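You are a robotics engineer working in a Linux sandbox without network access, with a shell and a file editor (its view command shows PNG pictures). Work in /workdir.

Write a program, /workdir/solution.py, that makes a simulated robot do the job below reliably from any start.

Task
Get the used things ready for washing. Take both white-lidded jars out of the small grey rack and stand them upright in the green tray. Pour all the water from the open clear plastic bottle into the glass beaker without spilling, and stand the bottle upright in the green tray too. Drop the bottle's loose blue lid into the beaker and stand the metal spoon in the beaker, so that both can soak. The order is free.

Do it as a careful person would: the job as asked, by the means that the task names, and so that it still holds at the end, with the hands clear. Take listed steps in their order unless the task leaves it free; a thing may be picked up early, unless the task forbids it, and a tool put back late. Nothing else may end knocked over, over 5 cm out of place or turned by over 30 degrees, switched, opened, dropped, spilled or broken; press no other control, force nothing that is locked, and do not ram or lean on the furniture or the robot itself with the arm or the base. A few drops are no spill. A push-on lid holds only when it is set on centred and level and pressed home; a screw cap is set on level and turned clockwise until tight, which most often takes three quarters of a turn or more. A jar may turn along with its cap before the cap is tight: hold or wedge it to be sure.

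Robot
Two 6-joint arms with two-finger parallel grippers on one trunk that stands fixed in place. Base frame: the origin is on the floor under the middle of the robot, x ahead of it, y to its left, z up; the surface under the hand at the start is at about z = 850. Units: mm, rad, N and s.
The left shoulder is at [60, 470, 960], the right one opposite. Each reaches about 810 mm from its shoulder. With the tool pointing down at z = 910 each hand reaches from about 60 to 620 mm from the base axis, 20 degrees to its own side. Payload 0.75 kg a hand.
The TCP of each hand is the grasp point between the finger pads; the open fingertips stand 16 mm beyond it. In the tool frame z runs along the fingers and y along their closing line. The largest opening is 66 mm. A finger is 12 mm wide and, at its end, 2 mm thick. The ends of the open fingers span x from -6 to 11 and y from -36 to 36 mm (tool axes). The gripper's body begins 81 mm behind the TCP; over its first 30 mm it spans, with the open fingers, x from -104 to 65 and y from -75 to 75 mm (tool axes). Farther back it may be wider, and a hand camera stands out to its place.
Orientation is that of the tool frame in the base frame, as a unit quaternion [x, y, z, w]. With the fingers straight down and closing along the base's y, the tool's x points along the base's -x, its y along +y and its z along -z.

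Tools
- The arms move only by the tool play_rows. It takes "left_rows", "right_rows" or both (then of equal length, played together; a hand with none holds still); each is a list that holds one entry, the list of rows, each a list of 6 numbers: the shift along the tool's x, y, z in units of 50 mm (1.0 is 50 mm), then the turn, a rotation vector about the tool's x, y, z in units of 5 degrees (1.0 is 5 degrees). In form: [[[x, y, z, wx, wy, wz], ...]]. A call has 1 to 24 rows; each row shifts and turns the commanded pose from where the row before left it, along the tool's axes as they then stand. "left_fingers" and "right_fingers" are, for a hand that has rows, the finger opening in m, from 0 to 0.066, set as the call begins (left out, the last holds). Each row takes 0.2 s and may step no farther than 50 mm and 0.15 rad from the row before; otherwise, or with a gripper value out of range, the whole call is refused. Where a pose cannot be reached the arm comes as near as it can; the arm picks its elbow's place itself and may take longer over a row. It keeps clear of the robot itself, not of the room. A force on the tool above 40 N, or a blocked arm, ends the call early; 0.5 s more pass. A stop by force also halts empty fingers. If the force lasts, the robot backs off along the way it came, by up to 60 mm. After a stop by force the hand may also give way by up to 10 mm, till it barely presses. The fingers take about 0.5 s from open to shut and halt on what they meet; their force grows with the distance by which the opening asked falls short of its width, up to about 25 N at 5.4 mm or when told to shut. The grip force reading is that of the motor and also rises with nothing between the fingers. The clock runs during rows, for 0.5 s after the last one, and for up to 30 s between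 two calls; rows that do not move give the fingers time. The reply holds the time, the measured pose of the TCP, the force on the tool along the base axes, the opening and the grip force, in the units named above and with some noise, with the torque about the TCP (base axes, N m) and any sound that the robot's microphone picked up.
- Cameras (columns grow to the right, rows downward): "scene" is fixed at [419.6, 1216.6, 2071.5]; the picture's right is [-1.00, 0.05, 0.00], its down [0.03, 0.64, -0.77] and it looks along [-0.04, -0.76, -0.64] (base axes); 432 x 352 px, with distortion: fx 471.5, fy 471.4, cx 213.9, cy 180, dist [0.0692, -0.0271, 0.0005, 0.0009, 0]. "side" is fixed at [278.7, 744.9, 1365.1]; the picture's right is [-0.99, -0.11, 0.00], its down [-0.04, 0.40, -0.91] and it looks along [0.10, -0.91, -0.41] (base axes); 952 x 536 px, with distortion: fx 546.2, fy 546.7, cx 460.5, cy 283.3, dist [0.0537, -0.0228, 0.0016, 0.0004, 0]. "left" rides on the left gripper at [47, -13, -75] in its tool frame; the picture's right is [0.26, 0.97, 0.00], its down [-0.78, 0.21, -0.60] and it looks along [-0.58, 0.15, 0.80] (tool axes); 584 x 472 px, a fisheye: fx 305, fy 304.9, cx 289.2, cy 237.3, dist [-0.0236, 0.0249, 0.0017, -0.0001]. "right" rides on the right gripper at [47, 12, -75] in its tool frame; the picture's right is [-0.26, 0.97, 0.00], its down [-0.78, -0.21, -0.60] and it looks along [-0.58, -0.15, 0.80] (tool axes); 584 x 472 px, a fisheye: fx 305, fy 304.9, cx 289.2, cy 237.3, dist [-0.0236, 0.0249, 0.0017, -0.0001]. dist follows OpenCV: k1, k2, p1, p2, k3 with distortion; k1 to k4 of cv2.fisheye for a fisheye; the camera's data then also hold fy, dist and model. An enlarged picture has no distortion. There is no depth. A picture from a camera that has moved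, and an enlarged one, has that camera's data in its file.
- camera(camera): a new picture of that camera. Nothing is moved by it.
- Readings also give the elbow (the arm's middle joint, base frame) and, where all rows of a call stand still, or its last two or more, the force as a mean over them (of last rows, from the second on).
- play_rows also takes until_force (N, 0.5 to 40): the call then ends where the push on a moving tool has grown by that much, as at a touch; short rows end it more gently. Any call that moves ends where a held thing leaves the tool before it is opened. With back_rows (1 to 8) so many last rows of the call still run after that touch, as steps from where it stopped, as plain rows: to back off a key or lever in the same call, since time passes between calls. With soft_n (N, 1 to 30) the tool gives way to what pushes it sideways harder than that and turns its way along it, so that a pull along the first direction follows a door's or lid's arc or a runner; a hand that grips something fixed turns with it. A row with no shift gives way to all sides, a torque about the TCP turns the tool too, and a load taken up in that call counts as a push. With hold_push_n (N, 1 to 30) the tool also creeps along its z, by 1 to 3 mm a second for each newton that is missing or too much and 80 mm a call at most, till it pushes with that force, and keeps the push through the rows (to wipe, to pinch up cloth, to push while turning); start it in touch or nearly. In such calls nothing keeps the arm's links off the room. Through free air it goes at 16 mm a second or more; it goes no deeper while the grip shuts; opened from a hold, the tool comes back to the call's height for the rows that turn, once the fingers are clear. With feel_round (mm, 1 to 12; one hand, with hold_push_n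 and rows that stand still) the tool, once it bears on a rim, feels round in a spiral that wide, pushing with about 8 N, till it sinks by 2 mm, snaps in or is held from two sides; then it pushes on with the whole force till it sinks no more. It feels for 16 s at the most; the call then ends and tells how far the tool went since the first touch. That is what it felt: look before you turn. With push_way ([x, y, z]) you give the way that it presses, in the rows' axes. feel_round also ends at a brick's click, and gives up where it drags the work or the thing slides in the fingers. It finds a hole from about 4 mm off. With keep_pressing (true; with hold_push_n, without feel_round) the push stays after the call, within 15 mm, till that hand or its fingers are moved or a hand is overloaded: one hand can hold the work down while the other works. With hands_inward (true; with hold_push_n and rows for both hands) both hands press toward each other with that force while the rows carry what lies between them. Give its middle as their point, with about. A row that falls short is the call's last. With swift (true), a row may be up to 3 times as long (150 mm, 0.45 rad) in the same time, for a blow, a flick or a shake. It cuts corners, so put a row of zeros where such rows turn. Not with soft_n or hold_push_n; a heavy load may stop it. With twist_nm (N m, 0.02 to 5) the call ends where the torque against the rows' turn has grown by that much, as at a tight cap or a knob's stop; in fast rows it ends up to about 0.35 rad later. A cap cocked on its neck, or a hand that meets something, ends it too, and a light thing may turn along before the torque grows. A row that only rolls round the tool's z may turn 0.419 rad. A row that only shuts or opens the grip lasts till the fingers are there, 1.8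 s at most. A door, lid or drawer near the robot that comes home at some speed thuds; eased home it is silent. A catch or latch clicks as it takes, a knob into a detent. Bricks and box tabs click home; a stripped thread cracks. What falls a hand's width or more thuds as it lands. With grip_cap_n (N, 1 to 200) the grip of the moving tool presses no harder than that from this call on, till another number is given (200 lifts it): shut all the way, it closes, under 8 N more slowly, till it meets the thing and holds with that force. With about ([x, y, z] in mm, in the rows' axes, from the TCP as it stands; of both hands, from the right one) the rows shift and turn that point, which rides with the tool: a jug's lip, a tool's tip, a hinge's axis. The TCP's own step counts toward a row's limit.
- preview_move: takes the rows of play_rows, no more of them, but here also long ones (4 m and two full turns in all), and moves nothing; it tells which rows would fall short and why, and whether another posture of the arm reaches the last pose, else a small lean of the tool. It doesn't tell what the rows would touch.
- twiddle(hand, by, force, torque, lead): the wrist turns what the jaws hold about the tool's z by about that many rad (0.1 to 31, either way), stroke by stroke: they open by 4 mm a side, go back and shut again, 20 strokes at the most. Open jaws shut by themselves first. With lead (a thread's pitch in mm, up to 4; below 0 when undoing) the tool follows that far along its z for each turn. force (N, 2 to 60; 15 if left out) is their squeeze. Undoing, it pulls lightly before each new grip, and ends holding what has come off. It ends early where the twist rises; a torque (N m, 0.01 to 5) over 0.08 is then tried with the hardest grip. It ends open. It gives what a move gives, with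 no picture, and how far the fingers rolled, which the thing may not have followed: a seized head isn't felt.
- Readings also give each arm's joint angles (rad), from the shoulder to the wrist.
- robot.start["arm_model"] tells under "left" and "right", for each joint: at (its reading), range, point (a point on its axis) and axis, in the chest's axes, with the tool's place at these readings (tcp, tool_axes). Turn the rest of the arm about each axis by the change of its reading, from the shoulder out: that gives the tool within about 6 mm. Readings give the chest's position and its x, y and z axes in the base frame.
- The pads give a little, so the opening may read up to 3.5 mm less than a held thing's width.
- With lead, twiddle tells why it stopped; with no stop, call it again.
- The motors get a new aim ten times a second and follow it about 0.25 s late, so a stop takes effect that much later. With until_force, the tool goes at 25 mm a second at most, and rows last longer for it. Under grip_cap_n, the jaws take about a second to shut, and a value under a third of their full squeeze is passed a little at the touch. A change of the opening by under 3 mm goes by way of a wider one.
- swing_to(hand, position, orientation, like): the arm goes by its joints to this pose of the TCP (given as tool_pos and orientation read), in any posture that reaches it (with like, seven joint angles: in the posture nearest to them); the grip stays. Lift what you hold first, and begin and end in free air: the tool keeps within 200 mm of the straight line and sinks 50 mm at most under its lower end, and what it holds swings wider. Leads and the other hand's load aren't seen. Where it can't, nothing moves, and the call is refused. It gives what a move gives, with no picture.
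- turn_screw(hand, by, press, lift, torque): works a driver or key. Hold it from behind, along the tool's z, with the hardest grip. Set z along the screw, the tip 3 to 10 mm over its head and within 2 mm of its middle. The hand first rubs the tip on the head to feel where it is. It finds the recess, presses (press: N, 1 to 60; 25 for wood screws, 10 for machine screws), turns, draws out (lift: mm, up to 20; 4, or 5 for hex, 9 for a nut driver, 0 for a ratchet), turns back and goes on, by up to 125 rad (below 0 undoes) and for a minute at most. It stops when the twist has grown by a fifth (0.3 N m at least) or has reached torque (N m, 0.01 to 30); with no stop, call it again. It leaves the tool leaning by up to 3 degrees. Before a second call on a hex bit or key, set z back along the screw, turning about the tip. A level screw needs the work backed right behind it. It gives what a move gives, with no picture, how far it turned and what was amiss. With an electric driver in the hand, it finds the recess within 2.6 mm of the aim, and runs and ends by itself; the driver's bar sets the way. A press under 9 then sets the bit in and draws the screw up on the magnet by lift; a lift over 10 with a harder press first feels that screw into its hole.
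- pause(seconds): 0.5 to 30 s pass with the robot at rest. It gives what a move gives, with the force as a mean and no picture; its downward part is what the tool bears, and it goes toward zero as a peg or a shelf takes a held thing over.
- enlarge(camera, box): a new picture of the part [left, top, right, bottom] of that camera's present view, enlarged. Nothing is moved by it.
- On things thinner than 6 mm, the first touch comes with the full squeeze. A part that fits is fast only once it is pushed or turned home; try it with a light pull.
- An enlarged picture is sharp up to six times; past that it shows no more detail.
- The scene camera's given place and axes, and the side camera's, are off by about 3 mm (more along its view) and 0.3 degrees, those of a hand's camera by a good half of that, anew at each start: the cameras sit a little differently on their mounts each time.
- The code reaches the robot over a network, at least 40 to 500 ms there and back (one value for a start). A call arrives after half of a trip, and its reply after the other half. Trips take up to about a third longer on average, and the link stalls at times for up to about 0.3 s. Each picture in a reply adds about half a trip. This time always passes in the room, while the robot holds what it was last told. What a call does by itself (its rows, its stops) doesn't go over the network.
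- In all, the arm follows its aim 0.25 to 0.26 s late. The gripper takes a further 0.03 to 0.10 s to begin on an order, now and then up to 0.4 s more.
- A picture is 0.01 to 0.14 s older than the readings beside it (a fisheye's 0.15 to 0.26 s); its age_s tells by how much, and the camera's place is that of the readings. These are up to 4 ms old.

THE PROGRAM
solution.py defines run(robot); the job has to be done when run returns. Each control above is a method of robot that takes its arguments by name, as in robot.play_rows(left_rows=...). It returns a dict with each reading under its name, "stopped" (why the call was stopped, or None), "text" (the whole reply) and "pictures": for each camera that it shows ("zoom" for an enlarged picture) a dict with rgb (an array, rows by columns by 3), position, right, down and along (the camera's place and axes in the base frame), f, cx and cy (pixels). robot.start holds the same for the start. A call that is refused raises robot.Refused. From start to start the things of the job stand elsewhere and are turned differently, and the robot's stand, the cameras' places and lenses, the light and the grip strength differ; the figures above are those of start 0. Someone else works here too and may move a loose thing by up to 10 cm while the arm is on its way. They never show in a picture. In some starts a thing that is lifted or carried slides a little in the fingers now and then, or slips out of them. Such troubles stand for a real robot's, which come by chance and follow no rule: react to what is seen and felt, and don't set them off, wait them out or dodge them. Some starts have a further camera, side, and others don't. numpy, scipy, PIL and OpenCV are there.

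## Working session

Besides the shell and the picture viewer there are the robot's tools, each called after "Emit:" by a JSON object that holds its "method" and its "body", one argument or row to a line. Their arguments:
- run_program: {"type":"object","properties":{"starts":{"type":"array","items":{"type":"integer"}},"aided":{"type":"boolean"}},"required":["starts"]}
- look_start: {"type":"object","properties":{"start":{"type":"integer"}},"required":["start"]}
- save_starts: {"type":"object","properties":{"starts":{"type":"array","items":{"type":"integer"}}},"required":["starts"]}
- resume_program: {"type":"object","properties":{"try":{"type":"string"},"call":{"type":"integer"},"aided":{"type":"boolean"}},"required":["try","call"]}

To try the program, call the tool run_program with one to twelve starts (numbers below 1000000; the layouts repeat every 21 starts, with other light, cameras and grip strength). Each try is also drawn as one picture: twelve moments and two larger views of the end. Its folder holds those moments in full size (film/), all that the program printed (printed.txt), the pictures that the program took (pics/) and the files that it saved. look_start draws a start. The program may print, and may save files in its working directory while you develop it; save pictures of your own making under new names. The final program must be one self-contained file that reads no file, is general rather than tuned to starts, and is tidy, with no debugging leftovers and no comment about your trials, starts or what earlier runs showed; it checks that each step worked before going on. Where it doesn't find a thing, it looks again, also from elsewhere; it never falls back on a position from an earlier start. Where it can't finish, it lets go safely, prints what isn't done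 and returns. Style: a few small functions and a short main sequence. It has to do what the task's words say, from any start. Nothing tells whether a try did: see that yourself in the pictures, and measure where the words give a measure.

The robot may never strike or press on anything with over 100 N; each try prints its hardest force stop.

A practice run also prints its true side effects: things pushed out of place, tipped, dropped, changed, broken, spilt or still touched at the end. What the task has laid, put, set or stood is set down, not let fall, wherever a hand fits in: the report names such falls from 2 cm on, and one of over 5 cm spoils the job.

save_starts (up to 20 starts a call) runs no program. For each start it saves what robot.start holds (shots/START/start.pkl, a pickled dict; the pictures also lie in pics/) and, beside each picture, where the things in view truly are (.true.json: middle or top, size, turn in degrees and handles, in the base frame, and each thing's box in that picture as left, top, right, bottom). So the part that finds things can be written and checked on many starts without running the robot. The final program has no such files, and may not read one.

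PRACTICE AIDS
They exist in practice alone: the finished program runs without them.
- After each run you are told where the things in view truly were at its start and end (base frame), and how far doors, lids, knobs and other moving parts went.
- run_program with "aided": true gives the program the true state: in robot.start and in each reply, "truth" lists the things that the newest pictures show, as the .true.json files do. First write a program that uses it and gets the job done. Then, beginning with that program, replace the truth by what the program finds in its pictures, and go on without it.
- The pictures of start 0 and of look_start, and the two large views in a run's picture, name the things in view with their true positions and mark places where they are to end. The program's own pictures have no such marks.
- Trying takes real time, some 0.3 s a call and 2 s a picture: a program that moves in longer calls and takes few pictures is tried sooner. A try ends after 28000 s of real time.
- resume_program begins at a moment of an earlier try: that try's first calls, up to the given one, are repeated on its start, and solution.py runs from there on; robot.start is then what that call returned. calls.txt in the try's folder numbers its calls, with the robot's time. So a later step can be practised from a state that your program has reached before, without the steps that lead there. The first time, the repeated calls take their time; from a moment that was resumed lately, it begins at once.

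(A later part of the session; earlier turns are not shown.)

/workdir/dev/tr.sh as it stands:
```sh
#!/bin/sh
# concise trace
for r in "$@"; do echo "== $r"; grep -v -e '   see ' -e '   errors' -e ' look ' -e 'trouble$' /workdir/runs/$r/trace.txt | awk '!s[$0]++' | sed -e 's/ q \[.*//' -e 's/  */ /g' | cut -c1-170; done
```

Emit:
{"method": "run_program", "body": {
  "starts": [8,12,13,14,15,16,17,18,19,20,21,22],
  "aided": true
}}

```text
start 8: the program ran to its end; ended at 409 s after 226 calls; force stops 0; side effects: none; picture: runs/011_start8/film.png
truly, at the start (base frame, mm): rinse water bottle middle [519.0, -196.0, 897.0], turned -148.0 degrees; lab beaker middle [272.0, -65.0, 897.0], turned 180.0 degrees; jar tray top [590.0, 86.0, 854.0], turned 96.0 degrees; slurry jar middle [401.0, 180.0, 878.0], turned -90.0 degrees; sample jar middle [401.0, 100.0, 878.0], turned -50.0 degrees; water bottle lid middle [320.0, 40.0, 855.0], turned -90.0 degrees; powder spoon middle [355.0, -237.0, 857.0], turned -131.0 degrees; jar lid middle [401.0, 100.0, 901.0], turned -50.0 degrees; jar lid middle [401.0, 180.0, 901.0], turned -90.0 degrees; transfer rack middle [420.0, 140.0, 858.0], turned -90.0 degrees; back button middle [602.0, -375.0, 1018.0], slid to -0.0 (shut 0.0, open 4.0); next button middle [602.0, -430.0, 1018.0], slid to -0.0 (shut 0.0, open 4.0)
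truly, at the end (base frame, mm): rinse water bottle middle [598.0, 27.0, 901.0], turned -148.0 degrees; lab beaker middle [272.0, -64.0, 897.0], turned -180.0 degrees; jar tray top [590.0, 86.0, 854.0], turned 96.0 degrees; slurry jar middle [618.0, 124.0, 878.0], turned -89.0 degrees; sample jar middle [556.0, 117.0, 878.0], turned -38.0 degrees; water bottle lid middle [276.0, -73.0, 859.0], turned -116.0 degrees; powder spoon middle [284.0, -44.0, 930.0], turned -118.0 degrees; mixer time dial middle [379.0, -794.0, 888.0], turned to 0.0 degrees (shut 0.0, open 90.0); mixer start button middle [384.0, -753.0, 890.0], slid to -0.0 (shut 0.0, open 4.0); lab balance side door middle [490.0, 829.0, 1042.0], slid to 0.0 (shut 0.0, open 108.0)
truly, parts that move: back button slides from 0 (shut) to 4 (open) mm: -0 at the start, -0 to -0 on the way, -0 at the end; next button slides from 0 (shut) to 4 (open) mm: -0 at the start, -0 to -0 on the way, -0 at the end; lab balance tare button slides from 0 (shut) to 2 (open) mm: -0 at the start, -0 to -0 on the way, -0 at the end; lab balance side door slides from 0 (shut) to 108 (open) mm: 0 at the start, 0 to 0 on the way, 0 at the end; mixer start button slides from 0 (shut) to 4 (open) mm: -0 at the start, -0 to -0 on the way, -0 at the end; mixer time dial turns from 0 (shut) to 90 (open) degrees: 0 at the start, 0 to 0 on the way, 0 at the end; emergency stop button slides from 0 (shut) to 8 (open) mm: 0 at the start, 0 to 0 on the way, 0 at the end; cell light switch turns from 0 (shut) to 90 (open) degrees: 90 at the start, 90 to 90 on the way, 90 at the end
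74 Trouble: the bottle slipped out of the fingers
robot time 408, real 1060, calls 226

start 12: the program ran to its end; ended at 378 s after 206 calls; force stops 0; side effects: none; picture: runs/011_start12/film.png
truly, at the start (base frame, mm): rinse water bottle middle [586.0, -283.0, 897.0], turned 5.0 degrees; lab beaker middle [459.0, -90.0, 897.0], turned -93.0 degrees; jar tray top [589.0, 115.0, 854.0], turned -61.0 degrees; slurry jar middle [401.0, 180.0, 878.0], turned -90.0 degrees; sample jar middle [401.0, 100.0, 878.0], turned -50.0 degrees; water bottle lid middle [320.0, 40.0, 855.0], turned -90.0 degrees; powder spoon middle [329.0, -413.0, 857.0], turned -36.0 degrees; ethanol pump middle [595.0, 450.0, 1046.0], slid to -0.0 (shut 0.0, open 20.0); ethanol dispenser middle [571.0, 450.0, 936.0], turned -90.0 degrees; back button middle [602.0, -375.0, 1018.0], slid to -0.0 (shut 0.0, open 4.0); jar lid middle [401.0, 180.0, 901.0], turned -90.0 degrees; next button middle [602.0, -430.0, 1018.0], slid to -0.0 (shut 0.0, open 4.0); lab balance side door middle [490.0, 829.0, 1042.0], slid to 0.0 (shut 0.0, open 108.0); jar lid middle [401.0, 100.0, 901.0], turned -50.0 degrees; grit pot middle [600.0, 575.0, 880.0], turned -90.0 degrees
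truly, at the end (base frame, mm): rinse water bottle middle [618.0, 62.0, 901.0], turned 126.0 degrees; lab beaker middle [458.0, -90.0, 897.0], turned -93.0 degrees; jar tray top [589.0, 115.0, 854.0], turned -61.0 degrees; slurry jar middle [549.0, 131.0, 878.0], turned -90.0 degrees; sample jar middle [600.0, 162.0, 878.0], turned -72.0 degrees; water bottle lid middle [455.0, -93.0, 859.0], turned -113.0 degrees; powder spoon middle [458.0, -66.0, 929.0], turned -86.0 degrees; lab balance tare button middle [372.0, 870.0, 911.0], slid to -0.0 (shut 0.0, open 2.0); mixer time dial middle [379.0, -794.0, 888.0], turned to 0.0 degrees (shut 0.0, open 90.0); mixer start button middle [384.0, -753.0, 890.0], slid to -0.0 (shut 0.0, open 4.0); lab balance side door middle [490.0, 829.0, 1042.0], slid to 0.0 (shut 0.0, open 108.0)
truly, parts that move: ethanol pump slides from 0 (shut) to 20 (open) mm: -0 at the start, -0 to -0 on the way, -0 at the end; back button slides from 0 (shut) to 4 (open) mm: -0 at the start, -0 to -0 on the way, -0 at the end; next button slides from 0 (shut) to 4 (open) mm: -0 at the start, -0 to -0 on the way, -0 at the end; lab balance side door slides from 0 (shut) to 108 (open) mm: 0 at the start, 0 to 0 on the way, 0 at the end; lab balance tare button slides from 0 (shut) to 2 (open) mm: -0 at the start, -0 to -0 on the way, -0 at the end; mixer start button slides from 0 (shut) to 4 (open) mm: -0 at the start, -0 to -0 on the way, -0 at the end; mixer time dial turns from 0 (shut) to 90 (open) degrees: 0 at the start, 0 to 0 on the way, 0 at the end; cell light switch turns from 0 (shut) to 90 (open) degrees: 90 at the start, 90 to 90 on the way, 90 at the end
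77 Trouble: the right arm does not get there
84 Trouble: the right arm does not get there
92 Trouble: the right arm does not get there
99 Trouble: the right arm does not get there
101 Not done: pour the water into the beaker
robot time 377, real 883, calls 206

start 13: the program ran to its end; ended at 339 s after 208 calls; force stops 2, the hardest at 40 N; side effects: none; picture: runs/011_start13/film.png
truly, at the start (base frame, mm): rinse water bottle middle [507.0, -163.0, 897.0], turned 24.0 degrees; lab beaker middle [428.0, -21.0, 897.0], turned 41.0 degrees; jar tray top [607.0, -8.0, 854.0], turned 87.0 degrees; slurry jar middle [401.0, 230.0, 878.0], turned -90.0 degrees; sample jar middle [401.0, 150.0, 878.0], turned -50.0 degrees; water bottle lid middle [320.0, 90.0, 855.0], turned -90.0 degrees; powder spoon middle [308.0, -261.0, 857.0], turned 87.0 degrees; ethanol pump middle [595.0, 500.0, 1046.0], slid to -0.0 (shut 0.0, open 20.0); jar lid middle [401.0, 230.0, 901.0], turned -90.0 degrees; ethanol dispenser middle [571.0, 500.0, 936.0], turned -90.0 degrees; jar lid middle [401.0, 150.0, 901.0], turned -50.0 degrees; back button middle [602.0, -325.0, 1018.0], slid to -0.0 (shut 0.0, open 4.0); ball pot middle [600.0, 395.0, 880.0], turned -90.0 degrees
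truly, at the end (base frame, mm): rinse water bottle middle [603.0, -71.0, 901.0], turned 51.0 degrees; lab beaker middle [427.0, -20.0, 897.0], turned 42.0 degrees; jar tray top [607.0, -8.0, 854.0], turned 87.0 degrees; slurry jar middle [573.0, 24.0, 878.0], turned -32.0 degrees; sample jar middle [641.0, 55.0, 878.0], turned -134.0 degrees; water bottle lid middle [428.0, -20.0, 873.0], turned -114.0 degrees; powder spoon middle [308.0, -261.0, 857.0], turned 87.0 degrees; mixer time dial middle [379.0, -744.0, 888.0], turned to 0.0 degrees (shut 0.0, open 90.0); mixer start button middle [384.0, -703.0, 890.0], slid to -0.0 (shut 0.0, open 4.0); lab balance side door middle [490.0, 879.0, 1042.0], slid to 0.0 (shut 0.0, open 108.0)
truly, parts that move: ethanol pump slides from 0 (shut) to 20 (open) mm: -0 at the start, -0 to -0 on the way, -0 at the end; back button slides from 0 (shut) to 4 (open) mm: -0 at the start, -0 to -0 on the way, -0 at the end; lab balance tare button slides from 0 (shut) to 2 (open) mm: -0 at the start, -0 to -0 on the way, -0 at the end; lab balance side door slides from 0 (shut) to 108 (open) mm: 0 at the start, 0 to 0 on the way, 0 at the end; mixer start button slides from 0 (shut) to 4 (open) mm: -0 at the start, -0 to -0 on the way, -0 at the end; mixer time dial turns from 0 (shut) to 90 (open) degrees: 0 at the start, 0 to 0 on the way, 0 at the end; mixer hood turns from 0 (shut) to 80 (open) degrees: -0 at the start, -0 to -0 on the way, -0 at the end; mixer cup turns from 0 (shut) to 360 (open) degrees: -0 at the start, -0 to -0 on the way, -0 at the end
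73 Trouble: the right arm does not get there
80 Trouble: the right arm does not get there
88 Trouble: the right arm does not get there
94 Trouble: the right arm does not get there
96 Not done: pour the water into the beaker
170 Trouble: it found no way there; nothing moved
177 Trouble: row 2 steps farther than a row can; nothing moved
319 Trouble: there is no way to take the spoon
322 Trouble: there is no way to take the spoon
323 Trouble: there is no way to take the spoon
325 Trouble: there is no way to take the spoon
327 Not done: stand the spoon in the beaker
robot time 338, real 813, calls 206

start 14: the program ran to its end; ended at 440 s after 232 calls; force stops 2, the hardest at 42 N; side effects: water bottle tipped; picture: runs/011_start14/film.png
truly, at the start (base frame, mm): rinse water bottle middle [546.0, -258.0, 897.0], turned 57.0 degrees; lab beaker middle [348.0, -85.0, 897.0], turned 171.0 degrees; jar tray top [631.0, 103.0, 854.0], turned 81.0 degrees; slurry jar middle [401.0, 180.0, 878.0], turned -90.0 degrees; sample jar middle [401.0, 100.0, 878.0], turned -50.0 degrees; water bottle lid middle [320.0, 40.0, 855.0], turned -90.0 degrees; powder spoon middle [381.0, -378.0, 857.0], turned 53.0 degrees; ethanol pump middle [595.0, 450.0, 1046.0], slid to -0.0 (shut 0.0, open 20.0); jar lid middle [401.0, 100.0, 901.0], turned -50.0 degrees; ethanol dispenser middle [571.0, 450.0, 936.0], turned -90.0 degrees; jar lid middle [401.0, 180.0, 901.0], turned -90.0 degrees; lab balance side door middle [490.0, 829.0, 1042.0], slid to 0.0 (shut 0.0, open 108.0); grit pot middle [600.0, 575.0, 880.0], turned -90.0 degrees
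truly, at the end (base frame, mm): rinse water bottle middle [418.0, -446.0, 876.0], turned 79.0 degrees; lab beaker middle [344.0, -81.0, 897.0], turned 172.0 degrees; jar tray top [631.0, 103.0, 854.0], turned 81.0 degrees; slurry jar middle [600.0, 105.0, 878.0], turned -94.0 degrees; sample jar middle [665.0, 127.0, 878.0], turned -98.0 degrees; water bottle lid middle [341.0, -86.0, 894.0], turned -116.0 degrees; powder spoon middle [406.0, -401.0, 857.0], turned 26.0 degrees; mixer time dial middle [379.0, -794.0, 888.0], turned to 0.0 degrees (shut 0.0, open 90.0); mixer start button middle [384.0, -753.0, 890.0], slid to -0.0 (shut 0.0, open 4.0); lab balance side door middle [490.0, 829.0, 1042.0], slid to 0.0 (shut 0.0, open 108.0)
truly, parts that move: ethanol pump slides from 0 (shut) to 20 (open) mm: -0 at the start, -0 to -0 on the way, -0 at the end; lab balance side door slides from 0 (shut) to 108 (open) mm: 0 at the start, 0 to 0 on the way, 0 at the end; lab balance tare button slides from 0 (shut) to 2 (open) mm: -0 at the start, -0 to -0 on the way, -0 at the end; mixer start button slides from 0 (shut) to 4 (open) mm: -0 at the start, -0 to -0 on the way, -0 at the end; mixer time dial turns from 0 (shut) to 90 (open) degrees: 0 at the start, 0 to 0 on the way, 0 at the end; mixer hood turns from 0 (shut) to 80 (open) degrees: -0 at the start, -0 to -0 on the way, -0 at the end; back button slides from 0 (shut) to 4 (open) mm: -0 at the start, -0 to -0 on the way, -0 at the end; emergency stop button slides from 0 (shut) to 8 (open) mm: 0 at the start, 0 to 0 on the way, 0 at the end
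132 Trouble: the right arm does not get there
147 Trouble: the right arm does not get there
155 Trouble: the right arm does not get there
162 Trouble: the right arm does not get there
164 Not done: stand the bottle in the tray
164 Trouble: the right arm does not get there
165 Trouble: the right arm does not get there
167 Trouble: the right arm does not get there
168 Trouble: the right arm does not get there
371 Trouble: the bottle slipped out of the fingers
400 Trouble: the right arm was stopped (stopped in row 7 (right hand): the force on the tool passed its limit at 40 N (the readings are from after the stop); the commanded pose is now the measured one)
412 Trouble: the right arm was stopped (stopped in row 8 (right hand): the force on the tool passed its limit at 42 N (the readings are from after the stop); the commanded pose is now the measured one)
428 Trouble: the spoon slipped out of the fingers
433 Not done: stand the spoon in the beaker
robot time 439, real 1189, calls 232

start 15: the program ran to its end; ended at 362 s after 201 calls; force stops 0; side effects: none; picture: runs/011_start15/film.png
truly, at the start (base frame, mm): rinse water bottle middle [534.0, -113.0, 897.0], turned 91.0 degrees; lab beaker middle [434.0, 87.0, 897.0], turned 76.0 degrees; jar tray top [618.0, 112.0, 854.0], turned -81.0 degrees; slurry jar middle [401.0, 280.0, 878.0], turned -90.0 degrees; sample jar middle [401.0, 200.0, 878.0], turned -50.0 degrees; water bottle lid middle [320.0, 140.0, 855.0], turned -90.0 degrees; powder spoon middle [344.0, -127.0, 857.0], turned 148.0 degrees; emergency stop button middle [580.0, -440.0, 1093.0], slid to 0.0 (shut 0.0, open 8.0); jar lid middle [401.0, 200.0, 901.0], turned -50.0 degrees; jar lid middle [401.0, 280.0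, 901.0], turned -90.0 degrees; mixer hood middle [500.0, -645.0, 977.0], turned to -0.0 degrees (shut 0.0, open 80.0); cell power switch middle [598.0, -440.0, 1016.0], turned to 90.0 degrees (shut 0.0, open 90.0); mixer start button middle [384.0, -653.0, 890.0], slid to -0.0 (shut 0.0, open 4.0); cell light switch middle [597.0, -385.0, 1016.0], turned to 90.0 degrees (shut 0.0, open 90.0); mixer cup middle [500.0, -645.0, 940.0], turned to -0.0 degrees (shut 0.0, open 360.0); transfer rack middle [420.0, 240.0, 858.0], turned -90.0 degrees
truly, at the end (base frame, mm): rinse water bottle middle [618.0, 58.0, 901.0], turned 65.0 degrees; lab beaker middle [431.0, 91.0, 897.0], turned 74.0 degrees; jar tray top [612.0, 124.0, 854.0], turned -82.0 degrees; slurry jar middle [582.0, 147.0, 878.0], turned -79.0 degrees; sample jar middle [646.0, 148.0, 878.0], turned -74.0 degrees; water bottle lid middle [435.0, 91.0, 859.0], turned -89.0 degrees; powder spoon middle [453.0, 107.0, 931.0], turned -140.0 degrees; mixer time dial middle [379.0, -694.0, 888.0], turned to 0.0 degrees (shut 0.0, open 90.0); mixer start button middle [384.0, -653.0, 890.0], slid to -0.0 (shut 0.0, open 4.0)
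truly, parts that move: emergency stop button slides from 0 (shut) to 8 (open) mm: 0 at the start, 0 to 0 on the way, 0 at the end; mixer hood turns from 0 (shut) to 80 (open) degrees: -0 at the start, -0 to -0 on the way, -0 at the end; cell power switch turns from 0 (shut) to 90 (open) degrees: 90 at the start, 90 to 90 on the way, 90 at the end; mixer start button slides from 0 (shut) to 4 (open) mm: -0 at the start, -0 to -0 on the way, -0 at the end; cell light switch turns from 0 (shut) to 90 (open) degrees: 90 at the start, 90 to 90 on the way, 90 at the end; mixer cup turns from 0 (shut) to 360 (open) degrees: -0 at the start, -0 to -0 on the way, -0 at the end; mixer time dial turns from 0 (shut) to 90 (open) degrees: 0 at the start, 0 to 0 on the way, 0 at the end; next button slides from 0 (shut) to 4 (open) mm: -0 at the start, -0 to -0 on the way, -0 at the end
robot time 361, real 977, calls 201

start 16: the program ran to its end; ended at 420 s after 190 calls; force stops 0; side effects: none; picture: runs/011_start16/film.png
truly, at the start (base frame, mm): rinse water bottle middle [477.0, -257.0, 897.0], turned -162.0 degrees; lab beaker middle [309.0, -32.0, 897.0], turned -86.0 degrees; jar tray top [588.0, 46.0, 854.0], turned -77.0 degrees; slurry jar middle [401.0, 180.0, 878.0], turned -90.0 degrees; sample jar middle [401.0, 100.0, 878.0], turned -50.0 degrees; water bottle lid middle [320.0, 40.0, 855.0], turned -90.0 degrees; powder spoon middle [343.0, -297.0, 857.0], turned 49.0 degrees; ethanol pump middle [595.0, 450.0, 1046.0], slid to -0.0 (shut 0.0, open 20.0); jar lid middle [401.0, 100.0, 901.0], turned -50.0 degrees; ethanol dispenser middle [571.0, 450.0, 936.0], turned -90.0 degrees; jar lid middle [401.0, 180.0, 901.0],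 turned -90.0 degrees; lab balance side door middle [490.0, 829.0, 1042.0], slid to 0.0 (shut 0.0, open 108.0); grit pot middle [600.0, 575.0, 880.0], turned -90.0 degrees
truly, at the end (base frame, mm): rinse water bottle middle [598.0, -8.0, 901.0], turned -139.0 degrees; lab beaker middle [309.0, -32.0, 897.0], turned -86.0 degrees; jar tray top [588.0, 46.0, 854.0], turned -77.0 degrees; slurry jar middle [609.0, 82.0, 878.0], turned -5.0 degrees; sample jar middle [544.0, 103.0, 878.0], turned -63.0 degrees; water bottle lid middle [316.0, -43.0, 859.0], turned -82.0 degrees; powder spoon middle [297.0, -12.0, 930.0], turned -58.0 degrees; mixer time dial middle [379.0, -794.0, 888.0], turned to 0.0 degrees (shut 0.0, open 90.0); mixer start button middle [384.0, -753.0, 890.0], slid to -0.0 (shut 0.0, open 4.0); lab balance side door middle [490.0, 829.0, 1042.0], slid to 0.0 (shut 0.0, open 108.0)
truly, parts that move: ethanol pump slides from 0 (shut) to 20 (open) mm: -0 at the start, -0 to -0 on the way, -0 at the end; lab balance side door slides from 0 (shut) to 108 (open) mm: 0 at the start, 0 to 0 on the way, 0 at the end; lab balance tare button slides from 0 (shut) to 2 (open) mm: -0 at the start, -0 to -0 on the way, -0 at the end; mixer start button slides from 0 (shut) to 4 (open) mm: -0 at the start, -0 to -0 on the way, -0 at the end; mixer time dial turns from 0 (shut) to 90 (open) degrees: 0 at the start, 0 to 0 on the way, 0 at the end; mixer hood turns from 0 (shut) to 80 (open) degrees: -0 at the start, -0 to -0 on the way, -0 at the end; cell light switch turns from 0 (shut) to 90 (open) degrees: 90 at the start, 90 to 90 on the way, 90 at the end; next button slides from 0 (shut) to 4 (open) mm: -0 at the start, -0 to -0 on the way, -0 at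 the end
robot time 418, real 1029, calls 190

start 17: the program ran to its end; ended at 335 s after 184 calls; force stops 0; side effects: none; picture: runs/011_start17/film.png
truly, at the start (base frame, mm): rinse water bottle middle [571.0, -199.0, 897.0], turned -150.0 degrees; lab beaker middle [356.0, -137.0, 897.0], turned 34.0 degrees; jar tray top [639.0, -49.0, 854.0], turned 177.0 degrees; slurry jar middle [451.0, 180.0, 878.0], turned -90.0 degrees; sample jar middle [451.0, 100.0, 878.0], turned -50.0 degrees; water bottle lid middle [370.0, 40.0, 855.0], turned -90.0 degrees; powder spoon middle [433.0, -332.0, 857.0], turned 138.0 degrees; mixer start button middle [434.0, -753.0, 890.0], slid to -0.0 (shut 0.0, open 4.0); ethanol pump middle [645.0, 450.0, 1046.0], slid to -0.0 (shut 0.0, open 20.0); mixer time dial middle [429.0, -794.0, 888.0], turned to 0.0 degrees (shut 0.0, open 90.0); mixer hood middle [550.0, -745.0, 977.0], turned to -0.0 degrees (shut 0.0, open 80.0); mixer cup middle [550.0, -745.0, 940.0], turned to -0.0 degrees (shut 0.0, open 360.0); jar lid middle [451.0, 180.0, 901.0], turned -90.0 degrees; ethanol dispenser middle [621.0, 450.0, 936.0], turned -90.0 degrees; emergency stop button middle [630.0, -540.0, 1093.0], slid to 0.0 (shut 0.0, open 8.0); jar mixer middle [545.0, -745.0, 900.0], turned -90.0 degrees
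truly, at the end (base frame, mm): rinse water bottle middle [666.0, -74.0, 901.0], turned -175.0 degrees; lab beaker middle [353.0, -139.0, 897.0], turned 37.0 degrees; jar tray top [636.0, -52.0, 854.0], turned 176.0 degrees; slurry jar middle [605.0, -20.0, 878.0], turned -90.0 degrees; sample jar middle [570.0, -80.0, 878.0], turned -74.0 degrees; water bottle lid middle [358.0, -138.0, 859.0], turned -91.0 degrees; powder spoon middle [366.0, -114.0, 931.0], turned -122.0 degrees; mixer time dial middle [429.0, -794.0, 888.0], turned to 0.0 degrees (shut 0.0, open 90.0); mixer start button middle [434.0, -753.0, 890.0], slid to -0.0 (shut 0.0, open 4.0)
truly, parts that move: mixer start button slides from 0 (shut) to 4 (open) mm: -0 at the start, -0 to -0 on the way, -0 at the end; ethanol pump slides from 0 (shut) to 20 (open) mm: -0 at the start, -0 to -0 on the way, -0 at the end; mixer time dial turns from 0 (shut) to 90 (open) degrees: 0 at the start, 0 to 0 on the way, 0 at the end; mixer hood turns from 0 (shut) to 80 (open) degrees: -0 at the start, -0 to -0 on the way, -0 at the end; mixer cup turns from 0 (shut) to 360 (open) degrees: -0 at the start, -0 to -0 on the way, -0 at the end; emergency stop button slides from 0 (shut) to 8 (open) mm: 0 at the start, 0 to 0 on the way, 0 at the end; lab balance tare button slides from 0 (shut) to 2 (open) mm: -0 at the start, -0 to -0 on the way, -0 at the end; next button slides from 0 (shut) to 4 (open) mm: -0 at the start, -0 to -0 on the way, -0 at the end
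robot time 334, real 861, calls 184

start 18: the program ran to its end; ended at 365 s after 229 calls; force stops 0; side effects: none; picture: runs/011_start18/film.png
truly, at the start (base frame, mm): rinse water bottle middle [557.0, -177.0, 897.0], turned -56.0 degrees; lab beaker middle [321.0, 34.0, 897.0], turned 178.0 degrees; jar tray top [602.0, 75.0, 854.0], turned -67.0 degrees; slurry jar middle [401.0, 280.0, 878.0], turned -90.0 degrees; sample jar middle [401.0, 200.0, 878.0], turned -50.0 degrees; water bottle lid middle [320.0, 140.0, 855.0], turned -90.0 degrees; powder spoon middle [358.0, -268.0, 857.0], turned 115.0 degrees; emergency stop button middle [580.0, -440.0, 1093.0], slid to 0.0 (shut 0.0, open 8.0); mixer hood middle [500.0, -645.0, 977.0], turned to -0.0 degrees (shut 0.0, open 80.0); jar lid middle [401.0, 200.0, 901.0], turned -50.0 degrees; cell power switch middle [598.0, -440.0, 1016.0], turned to 90.0 degrees (shut 0.0, open 90.0); mixer start button middle [384.0, -653.0, 890.0], slid to -0.0 (shut 0.0, open 4.0); cell light switch middle [597.0, -385.0, 1016.0], turned to 90.0 degrees (shut 0.0, open 90.0); mixer cup middle [500.0, -645.0, 940.0], turned to -0.0 degrees (shut 0.0, open 360.0); jar lid middle [401.0, 280.0, 901.0], turned -90.0 degrees; mixer time dial middle [379.0, -694.0, 888.0], turned to 0.0 degrees (shut 0.0, open 90.0)
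truly, at the end (base frame, mm): rinse water bottle middle [607.0, 18.0, 901.0], turned -13.0 degrees; lab beaker middle [321.0, 34.0, 897.0], turned 178.0 degrees; jar tray top [602.0, 75.0, 854.0], turned -67.0 degrees; slurry jar middle [615.0, 117.0, 878.0], turned 5.0 degrees; sample jar middle [551.0, 125.0, 878.0], turned -61.0 degrees; water bottle lid middle [322.0, 28.0, 894.0], turned -103.0 degrees; powder spoon middle [379.0, -233.0, 857.0], turned 149.0 degrees; mixer time dial middle [379.0, -694.0, 888.0], turned to 0.0 degrees (shut 0.0, open 90.0); mixer start button middle [384.0, -653.0, 890.0], slid to -0.0 (shut 0.0, open 4.0)
truly, parts that move: emergency stop button slides from 0 (shut) to 8 (open) mm: 0 at the start, 0 to 0 on the way, 0 at the end; mixer hood turns from 0 (shut) to 80 (open) degrees: -0 at the start, -0 to -0 on the way, -0 at the end; cell power switch turns from 0 (shut) to 90 (open) degrees: 90 at the start, 90 to 90 on the way, 90 at the end; mixer start button slides from 0 (shut) to 4 (open) mm: -0 at the start, -0 to -0 on the way, -0 at the end; cell light switch turns from 0 (shut) to 90 (open) degrees: 90 at the start, 90 to 90 on the way, 90 at the end; mixer cup turns from 0 (shut) to 360 (open) degrees: -0 at the start, -0 to -0 on the way, -0 at the end; mixer time dial turns from 0 (shut) to 90 (open) degrees: 0 at the start, 0 to 0 on the way, 0 at the end; next button slides from 0 (shut) to 4 (open) mm: -0 at the start, -0 to -0 on the way, -0 at the end
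302 Trouble: the spoon slipped out of the fingers
341 Trouble: the spoon slipped out of the fingers
353 Trouble: there is no way to take the spoon
362 Trouble: there is no way to take the spoon
364 Not done: stand the spoon in the beaker
robot time 364, real 944, calls 229

start 19: the program ran to its end; ended at 637 s after 281 calls; force stops 0; side effects: none; picture: runs/011_start19/film.png
truly, at the start (base frame, mm): rinse water bottle middle [573.0, -222.0, 897.0], turned -76.0 degrees; lab beaker middle [388.0, -16.0, 897.0], turned 139.0 degrees; jar tray top [609.0, -51.0, 854.0], turned 127.0 degrees; slurry jar middle [401.0, 230.0, 878.0], turned -90.0 degrees; sample jar middle [401.0, 150.0, 878.0], turned -50.0 degrees; water bottle lid middle [320.0, 90.0, 855.0], turned -90.0 degrees; powder spoon middle [331.0, -155.0, 857.0], turned 121.0 degrees; emergency stop button middle [580.0, -490.0, 1093.0], slid to 0.0 (shut 0.0, open 8.0); jar lid middle [401.0, 150.0, 901.0], turned -50.0 degrees; cell power switch middle [598.0, -490.0, 1016.0], turned to 90.0 degrees (shut 0.0, open 90.0); cell light switch middle [597.0, -435.0, 1016.0], turned to 90.0 degrees (shut 0.0, open 90.0); jar lid middle [401.0, 230.0, 901.0], turned -90.0 degrees; next button middle [602.0, -380.0, 1018.0], slid to -0.0 (shut 0.0, open 4.0); mixer hood middle [500.0, -695.0, 977.0], turned to -0.0 degrees (shut 0.0, open 80.0); back button middle [602.0, -325.0, 1018.0], slid to -0.0 (shut 0.0, open 4.0); mixer start button middle [384.0, -703.0, 890.0], slid to -0.0 (shut 0.0, open 4.0)
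truly, at the end (base frame, mm): rinse water bottle middle [628.0, -38.0, 901.0], turned -5.0 degrees; lab beaker middle [388.0, -16.0, 897.0], turned 139.0 degrees; jar tray top [609.0, -51.0, 854.0], turned 126.0 degrees; slurry jar middle [401.0, 230.0, 878.0], turned -90.0 degrees; sample jar middle [569.0, 0.0, 878.0], turned -135.0 degrees; water bottle lid middle [397.0, -17.0, 859.0], turned -40.0 degrees; powder spoon middle [405.0, 1.0, 929.0], turned -137.0 degrees; mixer time dial middle [379.0, -744.0, 888.0], turned to 0.0 degrees (shut 0.0, open 90.0); mixer start button middle [384.0, -703.0, 890.0], slid to -0.0 (shut 0.0, open 4.0); lab balance side door middle [490.0, 879.0, 1042.0], slid to 0.0 (shut 0.0, open 108.0)
truly, parts that move: emergency stop button slides from 0 (shut) to 8 (open) mm: 0 at the start, 0 to 0 on the way, 0 at the end; cell power switch turns from 0 (shut) to 90 (open) degrees: 90 at the start, 90 to 90 on the way, 90 at the end; cell light switch turns from 0 (shut) to 90 (open) degrees: 90 at the start, 90 to 90 on the way, 90 at the end; next button slides from 0 (shut) to 4 (open) mm: -0 at the start, -0 to -0 on the way, -0 at the end; mixer hood turns from 0 (shut) to 80 (open) degrees: -0 at the start, -0 to -0 on the way, -0 at the end; back button slides from 0 (shut) to 4 (open) mm: -0 at the start, -0 to -0 on the way, -0 at the end; mixer start button slides from 0 (shut) to 4 (open) mm: -0 at the start, -0 to -0 on the way, -0 at the end; lab balance tare button slides from 0 (shut) to 2 (open) mm: -0 at the start, -0 to -0 on the way, -0 at the end
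209 Trouble: the fingers missed the first jar
283 Trouble: the fingers missed the first jar
356 Trouble: the fingers missed the first jar
429 Trouble: the fingers missed the first jar
434 Not done: stand the first jar in the tray
robot time 634, real 1312, calls 281

start 20: the program ran to its end; ended at 344 s after 191 calls; force stops 0; side effects: none; picture: runs/011_start20/film.png
truly, at the start (base frame, mm): rinse water bottle middle [578.0, -272.0, 897.0], turned 105.0 degrees; lab beaker middle [345.0, -91.0, 897.0], turned -21.0 degrees; jar tray top [565.0, -40.0, 854.0], turned -84.0 degrees; slurry jar middle [401.0, 180.0, 878.0], turned -90.0 degrees; sample jar middle [401.0, 100.0, 878.0], turned -50.0 degrees; water bottle lid middle [320.0, 40.0, 855.0], turned -90.0 degrees; powder spoon middle [435.0, -227.0, 857.0], turned -96.0 degrees; ethanol pump middle [595.0, 450.0, 1046.0], slid to -0.0 (shut 0.0, open 20.0); mixer start button middle [384.0, -753.0, 890.0], slid to -0.0 (shut 0.0, open 4.0); mixer hood middle [500.0, -745.0, 977.0], turned to -0.0 degrees (shut 0.0, open 80.0); mixer time dial middle [379.0, -794.0, 888.0], turned to 0.0 degrees (shut 0.0, open 90.0); mixer cup middle [500.0, -745.0, 940.0], turned to -0.0 degrees (shut 0.0, open 360.0); emergency stop button middle [580.0, -540.0, 1093.0], slid to 0.0 (shut 0.0, open 8.0); ethanol dispenser middle [571.0, 450.0, 936.0], turned -90.0 degrees; jar mixer middle [495.0, -745.0, 900.0], turned -90.0 degrees; jar lid middle [401.0, 180.0, 901.0], turned -90.0 degrees
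truly, at the end (base frame, mm): rinse water bottle middle [594.0, -35.0, 901.0], turned 163.0 degrees; lab beaker middle [345.0, -87.0, 897.0], turned -22.0 degrees; jar tray top [565.0, -40.0, 854.0], turned -84.0 degrees; slurry jar middle [555.0, 20.0, 878.0], turned 149.0 degrees; sample jar middle [572.0, -107.0, 878.0], turned -14.0 degrees; water bottle lid middle [347.0, -81.0, 884.0], turned 20.0 degrees; powder spoon middle [338.0, -81.0, 915.0], turned -75.0 degrees; mixer time dial middle [379.0, -794.0, 888.0], turned to 0.0 degrees (shut 0.0, open 90.0); mixer start button middle [384.0, -753.0, 890.0], slid to -0.0 (shut 0.0, open 4.0)
truly, parts that move: ethanol pump slides from 0 (shut) to 20 (open) mm: -0 at the start, -0 to -0 on the way, -0 at the end; mixer start button slides from 0 (shut) to 4 (open) mm: -0 at the start, -0 to -0 on the way, -0 at the end; mixer hood turns from 0 (shut) to 80 (open) degrees: -0 at the start, -0 to -0 on the way, -0 at the end; mixer time dial turns from 0 (shut) to 90 (open) degrees: 0 at the start, 0 to 0 on the way, 0 at the end; mixer cup turns from 0 (shut) to 360 (open) degrees: -0 at the start, -0 to -0 on the way, -0 at the end; emergency stop button slides from 0 (shut) to 8 (open) mm: 0 at the start, 0 to 0 on the way, 0 at the end; lab balance tare button slides from 0 (shut) to 2 (open) mm: -0 at the start, -0 to -0 on the way, -0 at the end; lab balance side door slides from 0 (shut) to 108 (open) mm: 0 at the start, 0 to 0 on the way, 0 at the end
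robot time 343, real 917, calls 191

start 21: the program ran to its end; ended at 439 s after 219 calls; force stops 0; side effects: none; picture: runs/011_start21/film.png
truly, at the start (base frame, mm): rinse water bottle middle [480.0, -71.0, 897.0], turned -87.0 degrees; lab beaker middle [351.0, 21.0, 897.0], turned 116.0 degrees; jar tray top [608.0, 80.0, 854.0], turned -100.0 degrees; slurry jar middle [401.0, 280.0, 878.0], turned -90.0 degrees; sample jar middle [401.0, 200.0, 878.0], turned -50.0 degrees; water bottle lid middle [320.0, 140.0, 855.0], turned -90.0 degrees; powder spoon middle [295.0, -204.0, 857.0], turned -78.0 degrees; emergency stop button middle [580.0, -440.0, 1093.0], slid to 0.0 (shut 0.0, open 8.0); jar lid middle [401.0, 200.0, 901.0], turned -50.0 degrees; mixer hood middle [500.0, -645.0, 977.0], turned to -0.0 degrees (shut 0.0, open 80.0); jar lid middle [401.0, 280.0, 901.0], turned -90.0 degrees; cell power switch middle [598.0, -440.0, 1016.0], turned to 90.0 degrees (shut 0.0, open 90.0); mixer start button middle [384.0, -653.0, 890.0], slid to -0.0 (shut 0.0, open 4.0); cell light switch middle [597.0, -385.0, 1016.0], turned to 90.0 degrees (shut 0.0, open 90.0); mixer cup middle [500.0, -645.0, 940.0], turned to -0.0 degrees (shut 0.0, open 360.0); mixer time dial middle [379.0, -694.0, 888.0], turned to 0.0 degrees (shut 0.0, open 90.0)
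truly, at the end (base frame, mm): rinse water bottle middle [621.0, 21.0, 901.0], turned -50.0 degrees; lab beaker middle [351.0, 22.0, 897.0], turned 116.0 degrees; jar tray top [609.0, 79.0, 854.0], turned -100.0 degrees; slurry jar middle [640.0, 104.0, 878.0], turned -19.0 degrees; sample jar middle [579.0, 84.0, 878.0], turned -63.0 degrees; water bottle lid middle [352.0, 26.0, 859.0], turned -114.0 degrees; powder spoon middle [338.0, 43.0, 929.0], turned -56.0 degrees; mixer time dial middle [379.0, -694.0, 888.0], turned to 0.0 degrees (shut 0.0, open 90.0); mixer start button middle [384.0, -653.0, 890.0], slid to -0.0 (shut 0.0, open 4.0); lab balance side door middle [490.0, 929.0, 1042.0], slid to 0.0 (shut 0.0, open 108.0)
truly, parts that move: emergency stop button slides from 0 (shut) to 8 (open) mm: 0 at the start, 0 to 0 on the way, 0 at the end; mixer hood turns from 0 (shut) to 80 (open) degrees: -0 at the start, -0 to -0 on the way, -0 at the end; cell power switch turns from 0 (shut) to 90 (open) degrees: 90 at the start, 90 to 90 on the way, 90 at the end; mixer start button slides from 0 (shut) to 4 (open) mm: -0 at the start, -0 to -0 on the way, -0 at the end; cell light switch turns from 0 (shut) to 90 (open) degrees: 90 at the start, 90 to 90 on the way, 90 at the end; mixer cup turns from 0 (shut) to 360 (open) degrees: -0 at the start, -0 to -0 on the way, -0 at the end; mixer time dial turns from 0 (shut) to 90 (open) degrees: 0 at the start, 0 to 0 on the way, 0 at the end; next button slides from 0 (shut) to 4 (open) mm: -0 at the start, -0 to -0 on the way, -0 at the end
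147 Trouble: the right arm does not get there
166 Trouble: the right arm does not get there
robot time 436, real 1100, calls 219

start 22: the program ran to its end; ended at 516 s after 272 calls; force stops 0; side effects: none; picture: runs/011_start22/film.png
truly, at the start (base frame, mm): rinse water bottle middle [538.0, -228.0, 897.0], turned -179.0 degrees; lab beaker middle [407.0, 11.0, 897.0], turned 14.0 degrees; jar tray top [563.0, -72.0, 854.0], turned -79.0 degrees; slurry jar middle [451.0, 230.0, 878.0], turned -90.0 degrees; sample jar middle [451.0, 150.0, 878.0], turned -50.0 degrees; water bottle lid middle [370.0, 90.0, 855.0], turned -90.0 degrees; powder spoon middle [384.0, -237.0, 857.0], turned 124.0 degrees; emergency stop button middle [630.0, -490.0, 1093.0], slid to 0.0 (shut 0.0, open 8.0); ethanol pump middle [645.0, 500.0, 1046.0], slid to -0.0 (shut 0.0, open 20.0); cell power switch middle [648.0, -490.0, 1016.0], turned to 90.0 degrees (shut 0.0, open 90.0); cell light switch middle [647.0, -435.0, 1016.0], turned to 90.0 degrees (shut 0.0, open 90.0); jar lid middle [451.0, 230.0, 901.0], turned -90.0 degrees; mixer hood middle [550.0, -695.0, 977.0], turned to -0.0 degrees (shut 0.0, open 80.0); next button middle [652.0, -380.0, 1018.0], slid to -0.0 (shut 0.0, open 4.0); mixer cup middle [550.0, -695.0, 940.0], turned to -0.0 degrees (shut 0.0, open 360.0); crucible middle [583.0, -490.0, 872.0], turned -53.0 degrees
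truly, at the end (base frame, mm): rinse water bottle middle [568.0, -99.0, 901.0], turned 102.0 degrees; lab beaker middle [407.0, 12.0, 897.0], turned 15.0 degrees; jar tray top [563.0, -72.0, 854.0], turned -79.0 degrees; slurry jar middle [546.0, -9.0, 878.0], turned -68.0 degrees; sample jar middle [587.0, -30.0, 878.0], turned -13.0 degrees; water bottle lid middle [413.0, 2.0, 859.0], turned -115.0 degrees; powder spoon middle [427.0, 28.0, 929.0], turned -135.0 degrees; lab balance tare button middle [421.0, 920.0, 911.0], slid to -0.0 (shut 0.0, open 2.0); mixer time dial middle [429.0, -744.0, 888.0], turned to 0.0 degrees (shut 0.0, open 90.0)
truly, parts that move: emergency stop button slides from 0 (shut) to 8 (open) mm: 0 at the start, 0 to 0 on the way, 0 at the end; ethanol pump slides from 0 (shut) to 20 (open) mm: -0 at the start, -0 to -0 on the way, -0 at the end; cell power switch turns from 0 (shut) to 90 (open) degrees: 90 at the start, 90 to 90 on the way, 90 at the end; cell light switch turns from 0 (shut) to 90 (open) degrees: 90 at the start, 90 to 90 on the way, 90 at the end; mixer hood turns from 0 (shut) to 80 (open) degrees: -0 at the start, -0 to -0 on the way, -0 at the end; next button slides from 0 (shut) to 4 (open) mm: -0 at the start, -0 to -0 on the way, -0 at the end; mixer cup turns from 0 (shut) to 360 (open) degrees: -0 at the start, -0 to -0 on the way, -0 at the end; mixer time dial turns from 0 (shut) to 90 (open) degrees: 0 at the start, 0 to 0 on the way, 0 at the end
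396 Trouble: the fingers missed the spoon
robot time 515, real 1190, calls 272
```

```bash
cd /workdir/dev && sh tr.sh 011_start12 | sed -n 1,50p; sh tr.sh 011_start8 | sed -n 9,42p
```

```text
== 011_start12
 15.7 seek tray 0.90 d1594 [589.6 117.2 852. ]
 15.7 seek rack 0.57 d1590 [421.1 143.1 852. ]
 15.7 seek beaker 0.77 d1433 [459.5 -90.2 852. ]
 15.7 seek lid 0.82 d1512 [320.7 40.8 852. ]
 15.7 seek first jar 0.67 d1561 [401.5 104.6 852. ]
 15.7 seek second jar 0.64 d1619 [402.1 184.2 852. ]
 15.7 seek bottle 0.59 d1339 [ 586.4 -280.9 852. ]
 15.7 seek spoon 0.56 d1240 [ 327.4 -409.1 852. ]
 15.7 plan bottle right cost 15.1 pitch 40 h 42 flip 1
 55.9 plan bottle right cost 14.5 pitch 40 h 42 flip 1
 67.8 reach bottle call 26 at [ 585.9 -279.2 892. ] miss [-0.3 -0.6 -0.5] rot 0.4 w 66.0 F [-15.2, -10.1, 3.3]
 69.3 grasp bottle call 27 at [ 585.9 -279.2 892. ] miss [ 0.2 -0.2 -0.7] rot 0.4 w 49.0 F [-12.2, -8.1, 2.8]
 71.7 in hand bottle call 29 [-1.1 0.6 0.7] tilt off 0 w 49.0 z 936.0
 77.3 in hand bottle call 31 [2.5 1.6 2.5] tilt off 1 w 49.0 z 1062.0
 77.3 slid 0.4434982096149354 [-6.5 0. 6.6] [ 0. -17.2 0. ]
 77.3 PRINT Trouble: the right arm does not get there
 79.1 in hand bottle call 33 [-2.9 0.8 5.2] tilt off 18 w 49.0 z 1062.0
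 84.5 PRINT Trouble: the right arm does not get there
 91.8 PRINT Trouble: the right arm does not get there
 99.0 PRINT Trouble: the right arm does not get there
100.7 PRINT Not done: pour the water into the beaker
106.6 TRUE moved call 47 rinse water bottle [333. -36. 933.] -> [333. -32. 902.] tilt 16
106.6 stand bottle call 47 at [332.7 -33. 888.1] miss [ 0.9 3.2 11.7] rot 1.3 w 49.0 F [-1.1, -0.2, 13.4]
108.8 TRUE moved call 50 rinse water bottle [333. -32. 902.] -> [322. -44. 897.] tilt 0
113.3 plan bottle left cost 2.2 pitch 40 h 42 flip 1
145.7 plan bottle left cost 1.6 pitch 40 h 42 flip 1
151.5 seek beaker 0.41 d287 lat 88.9 dep 18.9 [ 381.2 -143.1 852. ]
156.1 reach bottle call 69 at [324.1 -38.3 892. ] miss [ 0.7 0.8 -1.5] rot 0.2 w 66.0 F [-8.9, 12.1, 3.7]
157.7 grasp bottle call 70 at [324.1 -38.3 892. ] miss [ 1.2 -0.5 -1.2] rot 0.2 w 50.0 F [-6.4, 10.4, 3.5]
160.0 in hand bottle call 72 [-2. -2.4 0.7] tilt off -0 w 50.0 z 942.0
165.7 in hand bottle call 73 [-1.8 3.1 1.2] tilt off 0 w 50.0 z 1079.0
167.9 tray 1.0989419988006457 [58.5 -0. 4. ]
173.4 in hand bottle call 77 [-3.6 -0.2 -0.4] tilt off -0 w 50.0 z 941.0
174.6 seek tray 0.66 d1597 lat 0.3 dep 0.3 [590. 119.3 850. ]
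179.1 stand bottle call 84 at [618.2 67.9 892. ] miss [-1.7 -0.5 0.9] rot 0.4 w 50.0 F [0.5, -0.7, 7.9]
186.2 plan first jar left cost 2.8 pitch 40 h 46 flip 1
201.9 reach first jar call 97 at [401.7 102.7 900. ] miss [-0.9 -0.7 -0.8] rot 0.3 w 61.0 F [1.2, -3.7, 5.3]
203.5 grasp first jar call 98 at [401.7 102.7 900. ] miss [-0.4 -0.4 -1. ] rot 0.4 w 33.7 F [2.1, -9.4, 6.1]
205.8 in hand first jar call 100 [-2.4 1.2 -0.2] tilt off 1 w 33.7 z 925.0
209.6 tray 1.4155716823300386 [-32.8 30.7 4. ]
215.2 seek tray 0.37 d1614 lat 26.4 dep 17.0 [574.6 146.7 850. ]
219.6 stand first jar call 111 at [600.7 162.9 896. ] miss [-0.8 0.2 2. ] rot 0.5 w 33.5 F [3.8, -3.7, 7.3]
226.6 plan second jar left cost 2.3 pitch 52 h 46 flip 1
236.3 reach second jar call 123 at [401.8 182.5 900. ] miss [-0.6 0.2 -0.2] rot 0.5 w 61.0 F [2.0, -4.3, 6.1]
238.1 grasp second jar call 124 at [401.8 182.5 900. ] miss [-0.1 1. -1.4] rot 0.2 w 33.5 F [-3.6, 4.9, 3.9]
240.3 in hand second jar call 126 [-1.3 2.4 -0.3] tilt off 0 w 33.5 z 922.0
244.1 tray 1.3160951994365893 [-32.8 -30.7 4. ]
249.5 seek tray 0.24 d1579 lat 57.7 dep -18.1 [531.5 108. 850. ]
254.1 stand second jar call 137 at [547.4 133.2 896. ] miss [1.7 0.1 1.7] rot 0.4 w 33.5 F [2.4, -4.3, 6.2]
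 19.2 seek spoon 0.67 d1147 [ 348.8 -234.7 852. ]
 19.2 plan bottle right cost 6.4 pitch 20 h 52 flip -1
 57.8 seek spoon 0.33 d256 lat 6.8 dep -4.9 [ 342.4 -231.5 852. ]
 57.8 plan bottle right cost 6.0 pitch 20 h 52 flip -1
 70.1 reach bottle call 26 at [ 512.4 -193.7 902. ] miss [ 1. -2.2 -0.5] rot 0.4 w 66.0 F [-11.4, -8.5, 4.3]
 71.6 grasp bottle call 27 at [ 512.4 -193.7 902. ] miss [ 0.8 -1.9 -1.3] rot 0.5 w 49.6 F [-6.3, -4.8, 5.1]
 74.2 TRUE moved call 29 rinse water bottle [ 521. -197. 897.] -> [ 526. -191. 897.] tilt 1
 74.2 in hand bottle call 29 [39.5 -0.2 21.1] tilt off 1 w 32.6 z 897.0
 74.2 PRINT Trouble: the bottle slipped out of the fingers
 87.9 seek bottle 0.59 d1100 [ 519.4 -186.2 852. ]
 87.9 plan bottle right cost 6.5 pitch 20 h 52 flip -1
109.8 reach bottle call 47 at [ 519.5 -187.8 902. ] miss [ 1. 0.7 -0.4] rot 0.2 w 66.0 F [-11.3, -6.9, 4.7]
111.3 grasp bottle call 48 at [ 519.5 -187.8 902. ] miss [ 1.6 0.9 -1.1] rot 0.2 w 48.6 F [-10.5, -3.7, 6.3]
113.4 in hand bottle call 50 [ 4.9 -0.6 -7.6] tilt off 2 w 47.3 z 938.0
118.4 slid 0.43958126120128616 [ -4.9 0. -10.9] [0. 3.8 0. ]
124.5 in hand bottle call 54 [ 8.5 -0.2 2. ] tilt off 4 w 47.3 z 1025.0
127.0 slid 0.3655803195565029 [7.5 0. 5. ] [ 0. -7.8 0. ]
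127.0 seek spoon 0.41 d268 lat 27.7 dep -37.5 [ 335.1 -192.7 852. ]
127.0 seek beaker 0.48 d1052 lat 0.5 dep -0.4 [263. -64.2 850. ]
134.3 in hand bottle call 60 [-6.4 2.5 3.5] tilt off -2 w 47.3 z 1056.0
139.4 in hand bottle call 61 [-6.3 -2.6 1.3] tilt off 1 w 47.3 z 1015.0
140.5 seek rack 0.25 d380 lat 39.6 dep 17.8 [451.4 120.8 852. ]
146.3 in hand bottle call 64 [1.6 0.8 5.5] tilt off 0 w 47.3 z 978.0
146.3 pour bottle call 64 at [218.8 -37.5 977.9] miss [-1.2 0.6 0.4] rot 0.4 w 47.3 F [3.2, 14.7, 0.7]
157.1 pour bottle call 68 at [ 235.1 -44.7 1001.3] miss [-3.3 -1.7 -4.4] rot 1.1 w 46.9 F [-4.6, -0.7, 3.6]
166.5 in hand bottle call 71 [ 1.9 1.4 -1.3] tilt off 2 w 45.9 z 1011.0
172.3 water 55.125
179.5 in hand bottle call 75 [ 4.8 -1. -3.3] tilt off 2 w 45.2 z 1071.0
180.6 tray 2.5480982298864103 [58.5 0. 4. ]
185.1 in hand bottle call 78 [-0.3 -1.4 -5.8] tilt off 2 w 45.2 z 940.0
186.1 slid 0.39535210892623907 [ 7.3 0. -2.8] [ 0. -2.5 0. ]
186.1 seek tray 0.64 d935 lat 0.6 dep -0.0 [580.1 86.5 850. ]
186.1 tray 4.901853477014539 [58.5 0. 4. ]
189.9 in hand bottle call 85 [-7.6 -1.6 -0.7] tilt off 3 w 45.2 z 950.0
```

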